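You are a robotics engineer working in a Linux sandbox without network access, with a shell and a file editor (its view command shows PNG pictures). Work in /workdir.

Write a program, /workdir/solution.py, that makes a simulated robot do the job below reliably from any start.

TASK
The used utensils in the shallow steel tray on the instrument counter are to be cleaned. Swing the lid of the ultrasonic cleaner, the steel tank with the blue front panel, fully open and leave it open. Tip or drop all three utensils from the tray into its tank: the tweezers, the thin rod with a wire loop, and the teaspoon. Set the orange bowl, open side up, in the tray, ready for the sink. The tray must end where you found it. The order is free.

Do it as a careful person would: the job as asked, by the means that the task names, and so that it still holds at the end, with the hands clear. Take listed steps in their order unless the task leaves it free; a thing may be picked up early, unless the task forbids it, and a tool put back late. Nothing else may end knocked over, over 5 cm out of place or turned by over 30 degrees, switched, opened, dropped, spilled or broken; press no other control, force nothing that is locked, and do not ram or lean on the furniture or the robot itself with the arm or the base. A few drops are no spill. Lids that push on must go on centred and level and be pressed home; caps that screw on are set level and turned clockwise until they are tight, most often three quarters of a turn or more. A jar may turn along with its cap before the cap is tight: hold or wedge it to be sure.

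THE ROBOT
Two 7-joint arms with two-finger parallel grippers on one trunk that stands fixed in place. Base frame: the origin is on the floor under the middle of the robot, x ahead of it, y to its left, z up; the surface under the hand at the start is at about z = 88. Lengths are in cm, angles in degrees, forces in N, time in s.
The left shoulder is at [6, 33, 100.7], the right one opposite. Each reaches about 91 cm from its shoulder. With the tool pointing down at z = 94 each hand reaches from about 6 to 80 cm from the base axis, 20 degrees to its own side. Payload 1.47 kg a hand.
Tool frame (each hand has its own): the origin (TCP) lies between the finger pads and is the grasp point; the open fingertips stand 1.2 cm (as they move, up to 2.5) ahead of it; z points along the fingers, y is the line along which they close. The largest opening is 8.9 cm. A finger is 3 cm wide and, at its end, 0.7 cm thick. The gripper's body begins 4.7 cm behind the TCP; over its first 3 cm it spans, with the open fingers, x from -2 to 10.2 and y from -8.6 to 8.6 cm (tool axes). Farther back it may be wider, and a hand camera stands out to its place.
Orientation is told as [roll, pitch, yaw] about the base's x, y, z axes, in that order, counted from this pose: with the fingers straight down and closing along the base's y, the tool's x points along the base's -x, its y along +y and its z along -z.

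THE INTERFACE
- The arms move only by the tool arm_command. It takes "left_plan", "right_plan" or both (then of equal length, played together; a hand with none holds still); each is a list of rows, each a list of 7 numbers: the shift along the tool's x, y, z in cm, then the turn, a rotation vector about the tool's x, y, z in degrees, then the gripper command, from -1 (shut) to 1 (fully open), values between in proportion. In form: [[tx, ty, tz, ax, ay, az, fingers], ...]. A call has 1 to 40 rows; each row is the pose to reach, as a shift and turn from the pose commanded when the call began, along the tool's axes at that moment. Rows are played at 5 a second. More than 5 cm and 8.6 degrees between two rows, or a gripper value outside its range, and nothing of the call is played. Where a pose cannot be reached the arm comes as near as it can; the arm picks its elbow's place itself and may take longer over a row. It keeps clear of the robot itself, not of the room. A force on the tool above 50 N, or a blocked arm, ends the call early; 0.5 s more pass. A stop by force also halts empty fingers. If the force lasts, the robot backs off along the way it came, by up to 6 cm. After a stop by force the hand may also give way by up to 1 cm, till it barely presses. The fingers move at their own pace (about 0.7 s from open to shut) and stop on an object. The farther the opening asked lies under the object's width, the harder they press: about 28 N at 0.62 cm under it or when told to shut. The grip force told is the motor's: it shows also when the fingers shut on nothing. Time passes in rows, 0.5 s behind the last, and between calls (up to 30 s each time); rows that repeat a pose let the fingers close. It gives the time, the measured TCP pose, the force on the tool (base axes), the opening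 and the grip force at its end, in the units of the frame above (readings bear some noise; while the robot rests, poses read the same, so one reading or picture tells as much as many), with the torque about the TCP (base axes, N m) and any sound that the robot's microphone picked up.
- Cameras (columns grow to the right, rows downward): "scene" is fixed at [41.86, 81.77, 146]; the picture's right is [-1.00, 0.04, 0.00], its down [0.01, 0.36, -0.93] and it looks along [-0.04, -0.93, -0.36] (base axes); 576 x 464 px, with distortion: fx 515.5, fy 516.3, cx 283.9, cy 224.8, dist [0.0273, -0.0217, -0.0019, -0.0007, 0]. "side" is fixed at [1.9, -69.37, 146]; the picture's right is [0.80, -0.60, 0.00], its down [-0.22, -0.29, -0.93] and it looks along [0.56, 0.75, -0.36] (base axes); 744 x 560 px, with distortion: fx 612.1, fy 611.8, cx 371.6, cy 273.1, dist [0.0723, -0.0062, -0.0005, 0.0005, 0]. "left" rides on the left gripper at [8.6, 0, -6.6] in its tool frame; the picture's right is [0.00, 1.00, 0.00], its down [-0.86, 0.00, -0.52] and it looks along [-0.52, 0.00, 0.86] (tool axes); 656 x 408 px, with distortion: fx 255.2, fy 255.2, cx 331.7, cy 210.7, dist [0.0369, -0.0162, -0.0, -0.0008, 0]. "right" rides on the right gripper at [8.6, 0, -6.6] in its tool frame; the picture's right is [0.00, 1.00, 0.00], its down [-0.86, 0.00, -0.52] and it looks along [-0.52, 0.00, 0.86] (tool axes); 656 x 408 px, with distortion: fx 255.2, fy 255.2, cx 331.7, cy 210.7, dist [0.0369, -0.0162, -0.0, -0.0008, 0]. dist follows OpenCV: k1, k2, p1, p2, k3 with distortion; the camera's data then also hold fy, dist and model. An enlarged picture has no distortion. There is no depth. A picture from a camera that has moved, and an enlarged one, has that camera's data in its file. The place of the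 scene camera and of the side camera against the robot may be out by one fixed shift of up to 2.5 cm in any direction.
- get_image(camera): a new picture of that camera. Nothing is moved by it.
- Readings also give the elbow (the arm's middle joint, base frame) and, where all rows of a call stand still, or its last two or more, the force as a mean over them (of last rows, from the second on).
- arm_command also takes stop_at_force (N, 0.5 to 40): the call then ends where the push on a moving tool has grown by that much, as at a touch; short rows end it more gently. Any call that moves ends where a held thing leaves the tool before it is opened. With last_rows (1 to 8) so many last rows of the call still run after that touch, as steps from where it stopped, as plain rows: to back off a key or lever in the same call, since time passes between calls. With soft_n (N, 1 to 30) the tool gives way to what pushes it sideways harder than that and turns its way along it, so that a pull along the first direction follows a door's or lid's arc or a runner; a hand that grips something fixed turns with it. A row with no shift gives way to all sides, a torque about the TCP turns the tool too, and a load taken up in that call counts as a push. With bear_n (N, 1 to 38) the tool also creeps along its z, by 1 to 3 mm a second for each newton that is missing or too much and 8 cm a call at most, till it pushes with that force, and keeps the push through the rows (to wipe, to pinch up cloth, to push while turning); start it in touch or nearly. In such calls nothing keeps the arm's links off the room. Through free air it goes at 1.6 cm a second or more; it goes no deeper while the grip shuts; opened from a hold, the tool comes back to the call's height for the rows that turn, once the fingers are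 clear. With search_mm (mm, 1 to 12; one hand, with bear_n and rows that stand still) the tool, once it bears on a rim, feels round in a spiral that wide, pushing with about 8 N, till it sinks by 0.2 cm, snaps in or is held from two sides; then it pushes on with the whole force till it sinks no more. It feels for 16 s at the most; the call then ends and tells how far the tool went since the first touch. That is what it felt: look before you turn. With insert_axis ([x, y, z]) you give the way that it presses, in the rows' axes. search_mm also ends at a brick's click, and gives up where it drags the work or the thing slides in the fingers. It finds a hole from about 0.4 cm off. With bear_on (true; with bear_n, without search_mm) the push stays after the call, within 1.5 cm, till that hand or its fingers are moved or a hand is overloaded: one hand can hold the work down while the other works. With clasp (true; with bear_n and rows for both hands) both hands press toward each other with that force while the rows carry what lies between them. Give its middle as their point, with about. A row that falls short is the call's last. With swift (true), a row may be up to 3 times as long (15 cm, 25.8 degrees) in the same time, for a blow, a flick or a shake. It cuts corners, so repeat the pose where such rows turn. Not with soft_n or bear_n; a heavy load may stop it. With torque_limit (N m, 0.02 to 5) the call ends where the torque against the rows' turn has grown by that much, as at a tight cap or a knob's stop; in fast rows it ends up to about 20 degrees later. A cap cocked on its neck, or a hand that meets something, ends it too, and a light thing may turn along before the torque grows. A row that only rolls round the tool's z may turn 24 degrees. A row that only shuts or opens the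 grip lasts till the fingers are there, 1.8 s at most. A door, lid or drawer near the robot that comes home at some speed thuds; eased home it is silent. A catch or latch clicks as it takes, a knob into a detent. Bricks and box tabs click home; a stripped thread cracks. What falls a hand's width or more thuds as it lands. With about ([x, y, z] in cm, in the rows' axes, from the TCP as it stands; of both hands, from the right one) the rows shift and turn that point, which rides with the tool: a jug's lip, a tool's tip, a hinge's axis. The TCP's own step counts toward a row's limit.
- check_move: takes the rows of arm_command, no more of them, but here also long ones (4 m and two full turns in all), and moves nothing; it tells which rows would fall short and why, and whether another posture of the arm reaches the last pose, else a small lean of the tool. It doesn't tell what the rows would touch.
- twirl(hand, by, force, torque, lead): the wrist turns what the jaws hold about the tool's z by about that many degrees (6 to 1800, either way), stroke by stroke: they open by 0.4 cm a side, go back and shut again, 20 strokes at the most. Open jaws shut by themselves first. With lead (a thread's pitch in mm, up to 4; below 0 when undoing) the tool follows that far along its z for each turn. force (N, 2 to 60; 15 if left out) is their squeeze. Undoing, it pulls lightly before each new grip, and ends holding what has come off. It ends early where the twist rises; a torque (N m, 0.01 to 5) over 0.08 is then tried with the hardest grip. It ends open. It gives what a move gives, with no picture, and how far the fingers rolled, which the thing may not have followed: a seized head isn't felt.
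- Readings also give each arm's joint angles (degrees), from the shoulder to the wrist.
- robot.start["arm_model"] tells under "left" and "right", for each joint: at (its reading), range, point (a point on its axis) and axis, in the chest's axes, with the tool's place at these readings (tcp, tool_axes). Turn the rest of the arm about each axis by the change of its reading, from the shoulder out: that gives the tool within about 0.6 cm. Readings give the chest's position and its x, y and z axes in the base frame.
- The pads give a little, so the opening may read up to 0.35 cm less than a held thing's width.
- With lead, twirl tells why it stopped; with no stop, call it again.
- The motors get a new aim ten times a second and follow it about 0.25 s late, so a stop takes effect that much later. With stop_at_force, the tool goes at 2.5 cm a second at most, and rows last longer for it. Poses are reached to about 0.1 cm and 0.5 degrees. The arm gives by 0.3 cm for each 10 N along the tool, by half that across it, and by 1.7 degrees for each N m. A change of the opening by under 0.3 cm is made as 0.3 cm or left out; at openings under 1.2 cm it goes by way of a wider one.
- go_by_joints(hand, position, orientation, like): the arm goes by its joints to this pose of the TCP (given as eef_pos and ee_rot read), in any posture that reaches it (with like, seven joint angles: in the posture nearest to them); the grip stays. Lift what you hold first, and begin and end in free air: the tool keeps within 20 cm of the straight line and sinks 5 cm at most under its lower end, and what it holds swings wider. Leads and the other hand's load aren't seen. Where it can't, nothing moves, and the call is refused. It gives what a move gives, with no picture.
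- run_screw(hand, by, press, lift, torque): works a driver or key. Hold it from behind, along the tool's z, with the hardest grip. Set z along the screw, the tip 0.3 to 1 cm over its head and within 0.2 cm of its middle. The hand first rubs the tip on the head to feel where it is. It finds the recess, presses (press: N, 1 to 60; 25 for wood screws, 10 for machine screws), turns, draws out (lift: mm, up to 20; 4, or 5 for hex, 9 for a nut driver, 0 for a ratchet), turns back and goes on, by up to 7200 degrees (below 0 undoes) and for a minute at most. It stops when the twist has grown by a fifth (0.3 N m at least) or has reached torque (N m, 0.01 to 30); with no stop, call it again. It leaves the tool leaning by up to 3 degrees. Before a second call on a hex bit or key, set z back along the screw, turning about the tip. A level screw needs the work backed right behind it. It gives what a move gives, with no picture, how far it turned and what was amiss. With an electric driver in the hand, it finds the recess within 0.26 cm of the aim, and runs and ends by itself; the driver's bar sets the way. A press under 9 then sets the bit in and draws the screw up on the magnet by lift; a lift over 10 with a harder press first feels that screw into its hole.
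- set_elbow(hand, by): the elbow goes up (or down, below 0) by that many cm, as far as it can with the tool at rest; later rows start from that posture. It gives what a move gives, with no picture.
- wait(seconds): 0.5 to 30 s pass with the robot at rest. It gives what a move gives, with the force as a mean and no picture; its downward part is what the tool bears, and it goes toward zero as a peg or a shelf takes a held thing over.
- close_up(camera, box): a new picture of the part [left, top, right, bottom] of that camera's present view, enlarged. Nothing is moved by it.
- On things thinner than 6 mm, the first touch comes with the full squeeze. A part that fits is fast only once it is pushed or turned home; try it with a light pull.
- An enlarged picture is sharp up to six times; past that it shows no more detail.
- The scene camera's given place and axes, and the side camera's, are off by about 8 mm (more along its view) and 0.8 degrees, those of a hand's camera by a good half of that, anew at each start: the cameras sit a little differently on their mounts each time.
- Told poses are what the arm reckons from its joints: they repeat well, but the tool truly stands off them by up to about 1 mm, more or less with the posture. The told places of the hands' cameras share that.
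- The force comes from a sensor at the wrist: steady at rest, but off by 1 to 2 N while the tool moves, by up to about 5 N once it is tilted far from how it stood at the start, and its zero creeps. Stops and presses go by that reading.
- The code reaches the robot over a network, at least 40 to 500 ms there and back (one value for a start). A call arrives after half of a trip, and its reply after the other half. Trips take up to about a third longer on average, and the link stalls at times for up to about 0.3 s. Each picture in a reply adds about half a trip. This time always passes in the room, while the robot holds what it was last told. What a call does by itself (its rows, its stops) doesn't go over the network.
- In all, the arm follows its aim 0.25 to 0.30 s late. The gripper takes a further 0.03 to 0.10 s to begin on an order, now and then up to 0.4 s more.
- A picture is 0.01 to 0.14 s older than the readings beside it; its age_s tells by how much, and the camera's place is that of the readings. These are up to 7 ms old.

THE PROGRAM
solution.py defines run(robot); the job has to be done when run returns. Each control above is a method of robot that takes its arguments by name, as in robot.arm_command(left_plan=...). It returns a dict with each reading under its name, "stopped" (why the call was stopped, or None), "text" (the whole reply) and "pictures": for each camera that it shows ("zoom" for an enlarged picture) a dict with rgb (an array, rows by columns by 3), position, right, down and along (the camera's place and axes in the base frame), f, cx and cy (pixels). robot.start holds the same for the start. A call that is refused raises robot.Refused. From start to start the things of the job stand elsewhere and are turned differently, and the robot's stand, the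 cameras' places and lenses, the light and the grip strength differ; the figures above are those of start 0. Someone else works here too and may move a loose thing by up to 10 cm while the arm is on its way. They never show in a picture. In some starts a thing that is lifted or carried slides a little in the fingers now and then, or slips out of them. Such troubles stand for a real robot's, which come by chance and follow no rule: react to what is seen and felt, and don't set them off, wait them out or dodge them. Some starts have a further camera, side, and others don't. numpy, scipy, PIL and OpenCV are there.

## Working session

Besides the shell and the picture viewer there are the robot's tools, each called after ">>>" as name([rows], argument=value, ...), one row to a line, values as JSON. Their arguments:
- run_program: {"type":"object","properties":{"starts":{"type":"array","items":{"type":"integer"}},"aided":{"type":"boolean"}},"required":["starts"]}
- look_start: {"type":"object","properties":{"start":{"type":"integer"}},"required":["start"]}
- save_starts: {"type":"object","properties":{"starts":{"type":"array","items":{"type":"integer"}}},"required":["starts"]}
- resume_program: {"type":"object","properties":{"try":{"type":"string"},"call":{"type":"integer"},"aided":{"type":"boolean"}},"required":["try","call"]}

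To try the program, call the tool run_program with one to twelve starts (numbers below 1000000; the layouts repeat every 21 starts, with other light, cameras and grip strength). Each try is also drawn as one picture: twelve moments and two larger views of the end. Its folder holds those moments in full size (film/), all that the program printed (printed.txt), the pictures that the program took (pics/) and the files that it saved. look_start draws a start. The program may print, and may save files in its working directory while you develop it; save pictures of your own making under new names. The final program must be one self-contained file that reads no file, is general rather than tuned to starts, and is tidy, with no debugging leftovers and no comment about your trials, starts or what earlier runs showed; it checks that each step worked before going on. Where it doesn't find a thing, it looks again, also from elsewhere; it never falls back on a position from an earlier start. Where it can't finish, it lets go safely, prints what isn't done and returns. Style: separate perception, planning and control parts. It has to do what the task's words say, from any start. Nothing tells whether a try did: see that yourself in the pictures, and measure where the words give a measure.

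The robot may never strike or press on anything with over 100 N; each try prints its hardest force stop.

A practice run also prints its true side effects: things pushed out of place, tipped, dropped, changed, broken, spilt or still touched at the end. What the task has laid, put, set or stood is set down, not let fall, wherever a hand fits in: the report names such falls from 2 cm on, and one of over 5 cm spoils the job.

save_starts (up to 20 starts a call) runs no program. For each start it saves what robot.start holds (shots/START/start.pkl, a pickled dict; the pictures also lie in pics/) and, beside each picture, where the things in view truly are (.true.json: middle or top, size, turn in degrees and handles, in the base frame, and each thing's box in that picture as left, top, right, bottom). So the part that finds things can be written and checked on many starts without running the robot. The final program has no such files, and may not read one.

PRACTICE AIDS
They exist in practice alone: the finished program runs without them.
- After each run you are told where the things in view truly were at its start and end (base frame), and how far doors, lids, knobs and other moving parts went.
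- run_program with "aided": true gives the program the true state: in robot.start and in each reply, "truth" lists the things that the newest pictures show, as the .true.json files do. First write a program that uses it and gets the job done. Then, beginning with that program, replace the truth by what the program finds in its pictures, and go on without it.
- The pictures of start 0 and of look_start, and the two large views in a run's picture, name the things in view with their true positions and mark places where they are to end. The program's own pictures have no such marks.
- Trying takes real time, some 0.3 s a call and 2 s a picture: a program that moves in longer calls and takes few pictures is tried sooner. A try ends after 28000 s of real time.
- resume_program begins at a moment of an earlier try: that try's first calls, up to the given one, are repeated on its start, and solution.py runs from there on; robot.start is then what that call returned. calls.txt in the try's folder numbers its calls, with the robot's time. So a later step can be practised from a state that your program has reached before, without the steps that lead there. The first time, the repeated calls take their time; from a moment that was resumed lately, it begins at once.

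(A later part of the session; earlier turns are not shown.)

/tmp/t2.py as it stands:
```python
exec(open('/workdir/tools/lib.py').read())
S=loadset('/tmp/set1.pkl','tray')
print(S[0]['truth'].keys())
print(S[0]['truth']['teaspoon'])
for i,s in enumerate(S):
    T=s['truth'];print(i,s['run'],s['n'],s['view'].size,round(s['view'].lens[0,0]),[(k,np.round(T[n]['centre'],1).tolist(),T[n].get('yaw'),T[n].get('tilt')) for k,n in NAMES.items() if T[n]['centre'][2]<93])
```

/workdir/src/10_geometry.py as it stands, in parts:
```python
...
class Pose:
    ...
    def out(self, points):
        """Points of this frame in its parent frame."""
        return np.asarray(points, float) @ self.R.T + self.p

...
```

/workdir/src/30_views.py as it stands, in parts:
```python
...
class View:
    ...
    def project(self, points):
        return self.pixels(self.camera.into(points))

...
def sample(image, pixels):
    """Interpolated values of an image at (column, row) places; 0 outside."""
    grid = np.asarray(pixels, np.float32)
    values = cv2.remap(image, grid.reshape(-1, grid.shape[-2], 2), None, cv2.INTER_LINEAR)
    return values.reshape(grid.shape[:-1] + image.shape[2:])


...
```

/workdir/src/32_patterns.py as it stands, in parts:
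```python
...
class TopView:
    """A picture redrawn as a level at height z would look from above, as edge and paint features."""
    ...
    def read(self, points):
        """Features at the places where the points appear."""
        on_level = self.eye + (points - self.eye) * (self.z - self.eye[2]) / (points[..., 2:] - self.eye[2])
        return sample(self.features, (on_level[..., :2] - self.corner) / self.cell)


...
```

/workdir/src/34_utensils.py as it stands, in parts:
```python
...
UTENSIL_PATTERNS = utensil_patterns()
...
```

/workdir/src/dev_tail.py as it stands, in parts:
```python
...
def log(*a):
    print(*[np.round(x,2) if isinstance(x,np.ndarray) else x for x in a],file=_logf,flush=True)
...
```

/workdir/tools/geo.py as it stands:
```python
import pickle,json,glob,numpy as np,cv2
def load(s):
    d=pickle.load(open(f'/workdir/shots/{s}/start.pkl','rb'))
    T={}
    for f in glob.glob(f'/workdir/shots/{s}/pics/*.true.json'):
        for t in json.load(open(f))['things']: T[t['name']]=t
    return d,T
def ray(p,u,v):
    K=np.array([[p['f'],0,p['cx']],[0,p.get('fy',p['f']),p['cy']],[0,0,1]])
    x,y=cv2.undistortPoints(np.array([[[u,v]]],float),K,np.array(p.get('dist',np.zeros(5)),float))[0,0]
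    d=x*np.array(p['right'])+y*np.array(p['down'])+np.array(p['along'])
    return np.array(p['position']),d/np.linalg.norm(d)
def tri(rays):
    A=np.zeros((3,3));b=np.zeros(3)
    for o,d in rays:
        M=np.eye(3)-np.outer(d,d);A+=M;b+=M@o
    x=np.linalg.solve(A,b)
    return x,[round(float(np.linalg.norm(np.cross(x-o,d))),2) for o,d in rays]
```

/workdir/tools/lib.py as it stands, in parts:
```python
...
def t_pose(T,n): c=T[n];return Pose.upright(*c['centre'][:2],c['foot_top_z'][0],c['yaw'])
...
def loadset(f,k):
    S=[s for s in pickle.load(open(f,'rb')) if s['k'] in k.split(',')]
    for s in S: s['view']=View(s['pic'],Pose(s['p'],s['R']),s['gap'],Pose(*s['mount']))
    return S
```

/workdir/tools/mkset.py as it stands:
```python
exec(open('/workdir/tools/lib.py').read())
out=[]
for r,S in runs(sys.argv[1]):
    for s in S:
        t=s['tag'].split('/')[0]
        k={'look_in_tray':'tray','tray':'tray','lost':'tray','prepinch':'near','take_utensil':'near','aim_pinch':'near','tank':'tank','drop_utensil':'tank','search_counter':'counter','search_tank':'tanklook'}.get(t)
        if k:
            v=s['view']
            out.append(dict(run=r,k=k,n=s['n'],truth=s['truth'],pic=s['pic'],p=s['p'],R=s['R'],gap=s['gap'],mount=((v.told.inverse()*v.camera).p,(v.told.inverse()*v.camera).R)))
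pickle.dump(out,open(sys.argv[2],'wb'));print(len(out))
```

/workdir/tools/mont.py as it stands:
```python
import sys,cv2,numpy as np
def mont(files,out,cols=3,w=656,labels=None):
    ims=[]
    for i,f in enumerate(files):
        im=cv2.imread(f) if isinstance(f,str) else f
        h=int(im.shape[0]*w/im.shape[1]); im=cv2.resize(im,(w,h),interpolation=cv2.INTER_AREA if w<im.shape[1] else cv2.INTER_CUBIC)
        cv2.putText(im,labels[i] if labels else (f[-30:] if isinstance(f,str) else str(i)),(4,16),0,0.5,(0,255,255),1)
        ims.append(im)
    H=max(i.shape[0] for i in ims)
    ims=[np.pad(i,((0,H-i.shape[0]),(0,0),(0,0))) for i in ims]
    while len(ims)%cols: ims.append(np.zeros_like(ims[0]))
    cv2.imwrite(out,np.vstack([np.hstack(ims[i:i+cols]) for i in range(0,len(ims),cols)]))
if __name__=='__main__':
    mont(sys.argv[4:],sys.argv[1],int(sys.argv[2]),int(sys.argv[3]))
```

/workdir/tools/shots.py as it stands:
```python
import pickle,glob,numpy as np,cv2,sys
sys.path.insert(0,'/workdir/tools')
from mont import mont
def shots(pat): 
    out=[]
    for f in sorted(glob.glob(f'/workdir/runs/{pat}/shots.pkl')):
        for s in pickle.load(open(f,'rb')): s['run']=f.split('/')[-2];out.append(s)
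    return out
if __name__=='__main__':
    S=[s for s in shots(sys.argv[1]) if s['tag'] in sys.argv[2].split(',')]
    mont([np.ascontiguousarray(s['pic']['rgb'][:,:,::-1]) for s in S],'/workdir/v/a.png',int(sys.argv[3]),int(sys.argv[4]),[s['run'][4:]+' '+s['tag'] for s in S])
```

```bash
cd /workdir && sed -i "s/n=s\['n'\]/n=s.get('n',0)/" tools/mkset.py && python3 tools/mkset.py '01[0-5]*' /tmp/set1.pkl && python3 /tmp/t2.py | cut -c1-220
```

```text
193
dict_keys(['ultrasonic cleaner lid', 'used tweezers', 'ultrasonic cleaner', 'used extractor', 'teaspoon', 'orange mask bowl', 'used instrument tray', 'ultrasonic cleaner minutes dial', 'ultrasonic cleaner start button', 
{'name': 'teaspoon', 'centre': [29.5, -5.0, 89.1], 'size': [14.0, 2.9, 1.4], 'yaw': 90.0, 'tilt': 0, 'foot_top_z': [88.4, 89.8], 'handles': [[29.5, -6.9, 89.1]]}
0 010_start21 0 (656, 408) 255 [('tweezers', [36.5, -5.0, 88.8], 93.0, 0), ('rod', [31.5, -5.0, 88.7], 93.0, 0), ('teaspoon', [29.5, -5.0, 89.1], 90.0, 0)]
1 010_start21 0 (656, 408) 255 [('rod', [31.5, -5.0, 88.7], 93.0, 0), ('teaspoon', [29.5, -5.0, 89.1], 90.0, 0)]
2 010_start21 0 (656, 408) 255 [('tweezers', [35.4, -4.4, 88.9], 46.0, 90), ('rod', [31.0, -5.0, 88.7], 88.0, 0), ('teaspoon', [29.5, -5.0, 89.1], 90.0, 0)]
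3 010_start21 0 (656, 408) 255 [('rod', [31.0, -5.0, 88.7], 88.0, 0), ('teaspoon', [29.5, -5.0, 89.1], 90.0, 0)]
4 010_start21 0 (656, 408) 255 [('tweezers', [35.4, -4.4, 88.9], 48.0, 90), ('rod', [31.0, -5.0, 88.7], 88.0, 0), ('teaspoon', [29.5, -5.0, 89.1], 90.0, 0)]
5 010_start21 0 (656, 408) 255 [('rod', [31.0, -5.0, 88.7], 88.0, 0), ('teaspoon', [29.5, -5.0, 89.1], 90.0, 0)]
6 010_start21 0 (656, 408) 255 [('tweezers', [35.4, -4.7, 88.9], 43.0, 90), ('rod', [31.0, -5.0, 88.7], 88.0, 0), ('teaspoon', [29.5, -5.0, 89.1], 90.0, 0)]
7 010_start21 0 (656, 408) 255 [('rod', [31.0, -5.0, 88.7], 88.0, 0), ('teaspoon', [29.5, -5.0, 89.1], 90.0, 0)]
8 010_start21 0 (656, 408) 255 [('tweezers', [38.2, -8.1, 88.9], 96.0, 90), ('rod', [31.0, -5.0, 88.7], 88.0, 0), ('teaspoon', [29.5, -5.0, 89.1], 90.0, 0)]
9 010_start21 0 (656, 408) 255 [('rod', [31.0, -5.0, 88.7], 88.0, 0), ('teaspoon', [29.5, -5.0, 89.1], 90.0, 0)]
10 010_start21 0 (656, 408) 255 [('tweezers', [35.0, -7.9, 88.8], 90.0, 0), ('rod', [31.0, -5.0, 88.7], 88.0, 0), ('teaspoon', [29.5, -5.0, 89.1], 90.0, 0)]
11 010_start21 0 (656, 408) 255 [('rod', [31.0, -5.0, 88.7], 88.0, 0), ('teaspoon', [29.5, -5.0, 89.1], 90.0, 0)]
12 010_start21 0 (656, 408) 255 [('tweezers', [35.3, -7.9, 88.9], 140.0, 90), ('rod', [30.8, -5.0, 88.7], 87.0, 0), ('teaspoon', [29.3, -5.0, 89.1], 90.0, 13)]
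13 010_start24 0 (656, 408) 255 [('tweezers', [36.5, -5.0, 88.8], 93.0, 0), ('rod', [31.5, -5.0, 88.7], 93.0, 0), ('teaspoon', [29.5, -5.0, 89.1], 90.0, 0)]
14 010_start24 0 (656, 408) 255 [('rod', [31.5, -5.0, 88.7], 93.0, 0), ('teaspoon', [29.5, -5.0, 89.1], 90.0, 0)]
15 010_start24 0 (656, 408) 255 [('rod', [32.3, -5.1, 88.7], 85.0, 0)]
16 010_start24 0 (656, 408) 255 [('rod', [32.3, -5.1, 88.7], 85.0, 0)]
17 010_start24 0 (656, 408) 255 [('rod', [32.3, -5.1, 88.7], 85.0, 0)]
18 010_start24 0 (656, 408) 255 []
19 010_start28 0 (656, 408) 255 [('tweezers', [36.5, -5.0, 88.8], 93.0, 0), ('rod', [31.5, -5.0, 88.7], 93.0, 0), ('teaspoon', [29.5, -5.0, 89.1], 90.0, 0)]
20 010_start39 0 (656, 408) 255 [('tweezers', [36.5, -5.0, 88.8], 93.0, 0), ('rod', [31.5, -5.0, 88.7], 93.0, 0), ('teaspoon', [29.5, -5.0, 89.1], 90.0, 0)]
21 010_start39 0 (656, 408) 255 [('rod', [31.5, -5.0, 88.7], 93.0, 0), ('teaspoon', [29.5, -5.0, 89.1], 90.0, 0)]
22 010_start39 0 (656, 408) 255 [('rod', [32.5, -5.0, 88.7], 84.0, 0)]
23 010_start39 0 (656, 408) 255 []
24 011_start21 46 (656, 412) 444 [('tweezers', [36.5, -5.0, 88.8], 93.0, 0), ('rod', [31.5, -5.0, 88.7], 93.0, 0), ('teaspoon', [29.5, -5.0, 89.1], 90.0, 0)]
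25 011_start21 62 (656, 412) 444 [('rod', [31.5, -5.0, 88.7], 93.0, 0), ('teaspoon', [29.5, -5.0, 89.1], 90.0, 0)]
26 011_start21 76 (656, 412) 444 [('rod', [32.1, -5.0, 88.7], 89.0, 0), ('teaspoon', [30.6, -6.4, 89.1], 90.0, 13)]
27 011_start21 88 (656, 412) 443 [('rod', [32.4, -5.0, 88.7], 86.0, 0), ('teaspoon', [30.4, -6.4, 89.1], 88.0, 18)]
28 011_start21 100 (656, 412) 443 [('rod', [32.6, -5.0, 88.7], 84.0, 0), ('teaspoon', [30.1, -6.9, 89.1], 87.0, 18)]
29 011_start21 113 (656, 412) 443 [('rod', [32.6, -5.0, 88.7], 84.0, 0), ('teaspoon', [29.5, -7.6, 89.1], 88.0, 13)]
30 011_start21 129 (656, 412) 443 [('teaspoon', [29.5, -7.6, 89.1], 88.0, 13)]
31 011_start28 64 (656, 412) 458 [('tweezers', [36.5, -5.0, 88.8], 93.0, 0), ('rod', [31.5, -5.0, 88.7], 93.0, 0), ('teaspoon', [29.5, -5.0, 89.1], 90.0, 0)]
32 011_start28 80 (656, 412) 458 [('rod', [31.5, -5.0, 88.7], 93.0, 0), ('teaspoon', [29.5, -5.0, 89.1], 90.0, 0)]
33 011_start28 96 (656, 412) 458 [('rod', [31.6, -5.0, 88.7], 92.0, 0)]
34 014_start42 28 (656, 412) 472 [('tweezers', [36.5, -5.0, 88.8], 93.0, 0), ('rod', [31.5, -5.0, 88.7], 93.0, 0), ('teaspoon', [29.5, -5.0, 89.1], 90.0, 0)]
35 014_start42 41 (656, 412) 476 [('tweezers', [33.1, -6.0, 88.9], 96.0, 90), ('rod', [31.4, -5.0, 88.7], 94.0, 0), ('teaspoon', [29.5, -5.0, 89.1], 90.0, 0)]
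36 014_start42 57 (656, 412) 470 [('rod', [31.4, -5.0, 88.7], 93.0, 0), ('teaspoon', [29.5, -5.0, 89.1], 90.0, 0)]
37 014_start42 73 (656, 412) 476 [('teaspoon', [29.3, -5.0, 89.1], 90.0, 13)]
38 014_start42 88 (656, 412) 470 [('teaspoon', [39.5, -4.6, 89.1], 54.0, 18)]
39 014_start43 29 (656, 412) 460 [('tweezers', [41.5, -5.0, 88.8], 93.0, 0), ('rod', [36.5, -5.0, 88.7], 93.0, 0), ('teaspoon', [34.5, -5.0, 89.1], 90.0, 0)]
40 014_start43 45 (656, 412) 452 [('rod', [36.5, -5.0, 88.7], 93.0, 0), ('teaspoon', [34.5, -5.0, 89.1], 90.0, 0)]
41 014_start43 61 (656, 412) 454 [('rod', [36.9, -5.0, 88.7], 89.0, 0)]
42 014_start44 28 (656, 412) 458 [('tweezers', [36.5, -5.0, 88.8], 93.0, 0), ('rod', [31.5, -5.0, 88.7], 93.0, 0), ('teaspoon', [29.5, -5.0, 89.1], 90.0, 0)]
43 014_start44 44 (656, 412) 456 [('rod', [31.5, -5.0, 88.7], 93.0, 0), ('teaspoon', [29.5, -5.0, 89.1], 90.0, 0)]
44 014_start44 60 (656, 412) 454 [('rod', [32.5, -5.0, 88.7], 83.0, 0)]
45 014_start45 28 (656, 412) 446 [('tweezers', [36.5, -5.0, 88.8], 93.0, 0), ('rod', [31.5, -5.0, 88.7], 93.0, 0), ('teaspoon', [29.5, -5.0, 89.1], 90.0, 0)]
46 014_start45 44 (656, 412) 441 [('rod', [31.5, -5.0, 88.7], 93.0, 0), ('teaspoon', [29.5, -5.0, 89.1], 90.0, 0)]
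47 014_start45 60 (656, 412) 439 [('rod', [32.3, -5.0, 88.7], 85.0, 0)]
48 014_start46 29 (656, 412) 458 [('tweezers', [36.5, 0.0, 88.8], 93.0, 0), ('rod', [31.5, 0.0, 88.7], 93.0, 0), ('teaspoon', [29.5, 0.0, 89.1], 90.0, 0)]
49 014_start46 45 (656, 412) 456 [('rod', [31.5, 0.0, 88.7], 93.0, 0), ('teaspoon', [29.5, 0.0, 89.1], 90.0, 0)]
50 014_start46 61 (656, 412) 458 [('rod', [33.3, -0.3, 88.7], 75.0, 0)]
51 014_start47 28 (656, 412) 462 [('tweezers', [36.5, -5.0, 88.8], 93.0, 0), ('rod', [31.5, -5.0, 88.7], 93.0, 0), ('teaspoon', [29.5, -5.0, 89.1], 90.0, 0)]
52 014_start47 44 (656, 412) 462 [('rod', [31.5, -5.0, 88.7], 93.0, 0), ('teaspoon', [29.5, -5.0, 89.1], 90.0, 0)]
53 014_start47 56 (656, 412) 460 [('rod', [31.7, -5.1, 88.7], 93.0, 0), ('teaspoon', [29.7, -5.1, 89.1], 90.0, 0)]
54 014_start47 72 (656, 412) 466 [('rod', [33.7, -5.3, 88.7], 74.0, 0)]
55 014_start48 28 (656, 412) 466 [('tweezers', [41.5, -5.0, 88.8], 93.0, 0), ('rod', [36.5, -5.0, 88.7], 93.0, 0), ('teaspoon', [34.5, -5.0, 89.1], 90.0, 0)]
56 014_start48 40 (656, 412) 464 [('tweezers', [40.3, -7.7, 88.8], 93.0, 0), ('rod', [36.5, -5.0, 88.7], 93.0, 0), ('teaspoon', [34.5, -5.0, 89.1], 90.0, 0)]
57 014_start48 56 (656, 412) 466 [('rod', [36.5, -5.0, 88.7], 93.0, 0), ('teaspoon', [34.5, -5.0, 89.1], 90.0, 0)]
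58 014_start48 72 (656, 412) 468 [('rod', [37.4, -5.0, 88.7], 84.0, 0)]
59 014_start49 28 (656, 412) 476 [('tweezers', [36.5, -5.0, 88.8], 93.0, 0), ('rod', [31.5, -5.0, 88.7], 93.0, 0), ('teaspoon', [29.5, -5.0, 89.1], 90.0, 0)]
60 014_start49 44 (656, 412) 474 [('rod', [31.5, -5.0, 88.7], 93.0, 0), ('teaspoon', [29.5, -5.0, 89.1], 90.0, 0)]
61 014_start49 60 (656, 412) 474 [('rod', [32.6, -5.1, 88.7], 82.0, 0)]
62 015_start50 34 (656, 412) 476 [('tweezers', [41.5, -5.0, 88.8], 93.0, 0), ('rod', [36.5, -5.0, 88.7], 93.0, 0), ('teaspoon', [34.5, -5.0, 89.1], 90.0, 0)]
63 015_start50 54 (656, 412) 474 [('rod', [36.5, -5.0, 88.7], 93.0, 0), ('teaspoon', [34.5, -5.0, 89.1], 90.0, 0)]
64 015_start50 74 (656, 412) 472 [('teaspoon', [34.5, -5.0, 89.1], 90.0, 0)]
65 015_start50 94 (656, 412) 476 []
66 015_start51 35 (656, 412) 480 [('tweezers', [36.5, -5.0, 88.8], 93.0, 0), ('rod', [31.5, -5.0, 88.7], 93.0, 0), ('teaspoon', [29.5, -5.0, 89.1], 90.0, 0)]
67 015_start51 55 (656, 412) 480 [('rod', [31.5, -5.0, 88.7], 93.0, 0), ('teaspoon', [29.5, -5.0, 89.1], 90.0, 0)]
68 015_start51 75 (656, 412) 480 [('teaspoon', [29.5, -5.0, 89.1], 90.0, 0)]
69 015_start51 95 (656, 412) 484 []
70 015_start52 34 (656, 412) 474 [('tweezers', [36.5, 0.0, 88.8], 93.0, 0), ('rod', [31.5, 0.0, 88.7], 93.0, 0), ('teaspoon', [29.5, 0.0, 89.1], 90.0, 0)]
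71 015_start52 54 (656, 412) 472 [('rod', [31.5, 0.0, 88.7], 93.0, 0), ('teaspoon', [29.5, 0.0, 89.1], 90.0, 0)]
72 015_start52 74 (656, 412) 472 [('teaspoon', [29.5, 0.0, 89.1], 90.0, 0)]
73 015_start52 94 (656, 412) 472 []
74 015_start53 35 (656, 412) 464 [('tweezers', [41.5, -10.0, 88.8], 93.0, 0), ('rod', [36.5, -10.0, 88.7], 93.0, 0), ('teaspoon', [34.5, -10.0, 89.1], 90.0, 0)]
75 015_start53 55 (656, 412) 460 [('rod', [36.5, -10.0, 88.7], 93.0, 0), ('teaspoon', [34.5, -10.0, 89.1], 90.0, 0)]
76 015_start53 72 (656, 412) 460 [('rod', [36.3, -16.9, 90.1], 94.0, 14), ('teaspoon', [34.5, -10.0, 89.1], 90.0, 0)]
77 015_start53 92 (656, 412) 460 [('teaspoon', [34.7, -10.0, 89.1], 89.0, 18)]
78 015_start53 112 (656, 412) 464 []
79 015_start54 34 (656, 412) 450 [('tweezers', [36.5, 0.0, 88.8], 93.0, 0), ('rod', [31.5, 0.0, 88.7], 93.0, 0), ('teaspoon', [29.5, 0.0, 89.1], 90.0, 0)]
80 015_start54 54 (656, 412) 450 [('rod', [31.5, 0.0, 88.7], 93.0, 0), ('teaspoon', [29.5, 0.0, 89.1], 90.0, 0)]
81 015_start54 74 (656, 412) 450 [('teaspoon', [29.5, 0.0, 89.1], 90.0, 0)]
82 015_start54 94 (656, 412) 454 []
83 015_start55 35 (656, 412) 478 [('tweezers', [36.5, 0.0, 88.8], 93.0, 0), ('rod', [31.5, 0.0, 88.7], 93.0, 0), ('teaspoon', [29.5, 0.0, 89.1], 90.0, 0)]
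84 015_start55 55 (656, 412) 480 [('rod', [31.5, 0.0, 88.7], 93.0, 0), ('teaspoon', [29.5, 0.0, 89.1], 90.0, 0)]
85 015_start55 75 (656, 412) 474 [('teaspoon', [29.5, 0.0, 89.1], 90.0, 0)]
86 015_start55 95 (656, 412) 478 []
87 015_start56 34 (656, 412) 460 [('tweezers', [36.5, -5.0, 88.8], 93.0, 0), ('rod', [31.5, -5.0, 88.7], 93.0, 0), ('teaspoon', [29.5, -5.0, 89.1], 90.0, 0)]
88 015_start56 52 (656, 412) 462 [('tweezers', [35.3, -5.1, 88.8], 73.0, 0), ('rod', [31.5, -5.0, 88.7], 93.0, 0), ('teaspoon', [29.5, -5.0, 89.1], 90.0, 0)]
89 015_start56 72 (656, 412) 458 [('rod', [31.5, -5.0, 88.7], 93.0, 0), ('teaspoon', [29.5, -5.0, 89.1], 90.0, 0)]
90 015_start56 92 (656, 412) 460 [('rod', [32.8, -5.1, 88.7], 80.0, 0)]
91 015_start56 112 (656, 412) 460 []
```

```bash
cd /workdir && cat > /tmp/t3.py <<'E'
exec(open('/workdir/tools/lib.py').read())
S=loadset('/tmp/set1.pkl','tray')
def glitter(rgb,s=3.5):
    down,across=np.gradient(np.log(rgb.mean(axis=2)+15))
    sl=across+1j*down
    total=ndimage.gaussian_filter(np.abs(sl)**2,s);al=np.abs(ndimage.gaussian_filter(sl**2,s))
    return np.sqrt(np.maximum(total-al,0)/2)
ims=[]
for i in (24,27,35,38,62,64,65,68,76,87,88,91):
    s=S[i];T=s['truth'];m=T['used instrument tray']['centre']
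    top=TopView(s['view'],m,(9,12),89.3,0.1,brass_paint)
    g=glitter(top.rgb)*top.free
    f=top.features
    e=np.dstack([np.clip(f[...,0],0,1),np.clip(-f[...,0],0,1),np.abs(f[...,1])])*255
    ims+=[np.hstack([np.clip(top.rgb[...,::-1]*1.3,0,255),e,np.dstack([np.clip(g/0.08,0,1)*255]*3),np.dstack([f[...,2]*255]*3)]).astype(np.uint8)]
mont(ims,'v/a.png',3,660)
E
python3 /tmp/t3.py
```

```text
(no output)
```

View /workdir/v/a.png

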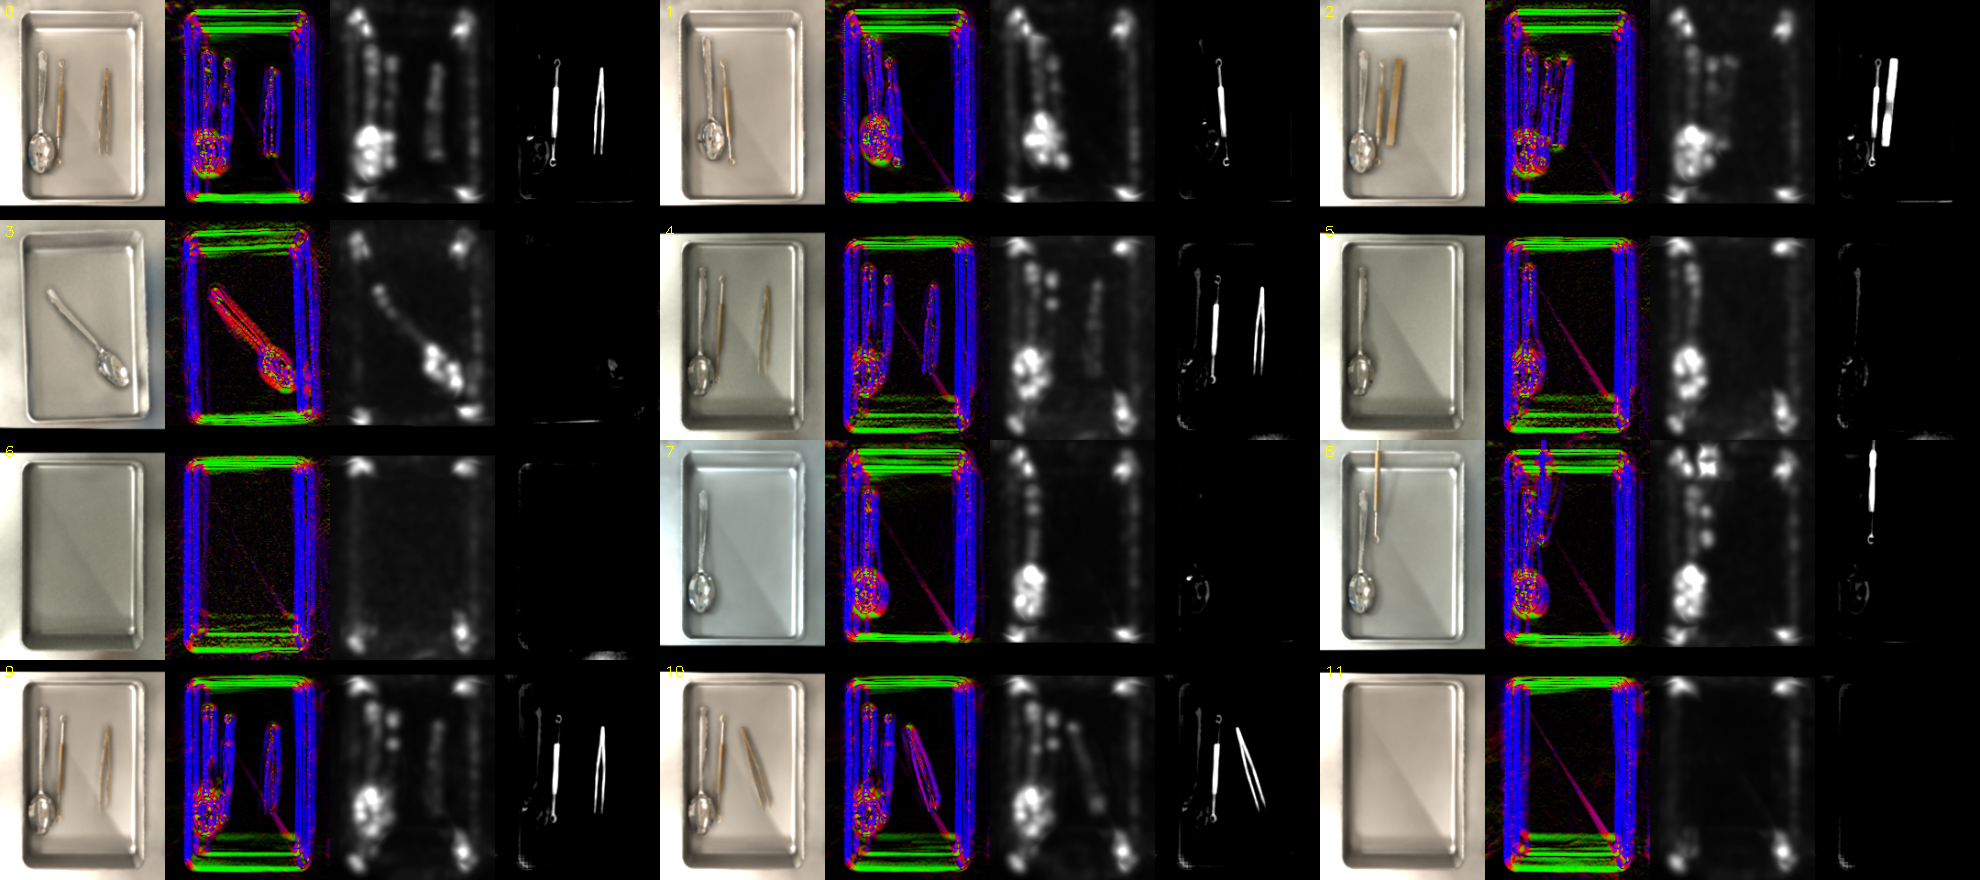

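```bash
cd /workdir && cat > /tmp/t4.py <<'E'
exec(open('/workdir/tools/lib.py').read())
# mean pictures in the utensil's own frame
for K in ('tray','near'):
  S=loadset('/tmp/set1.pkl',K)
  ims=[]
  for s in S:
    T=s['truth'];c=T['teaspoon']
    if c['centre'][2]>93 or s['view'].lens[0,0]<260 and K=='tray': continue
    p=t_pose(T,'teaspoon')
    x,y=np.meshgrid(np.arange(-8,8,0.04),np.arange(-2.2,2.2,0.04))
    z=np.interp(x,[-6.9,-4.5,-2.5,-0.6,1.6,2.5],[.15,.3,.65,1.05,1.3,1.05])
    px=s['view'].project(p.out(np.dstack([x,y,z])))
    im=sample(s['view'].rgb,px)[...,::-1].clip(0,255).astype(np.uint8).copy()
    if (im.sum(2)>0).mean()<0.6: continue
    for q in UTENSIL_PATTERNS['teaspoon'].points[::4]: cv2.circle(im,(int((q[0]+8)/.04),int((q[1]+2.2)/.04)),1,(0,0,255),-1)
    cv2.putText(im,str(c['tilt']),(380,15),0,.5,(0,255,0))
    ims.append(im)
  mont(ims[:60],f'v/{K}.png',5,400)
E
python3 /tmp/t4.py
```

```text
(no output)
```

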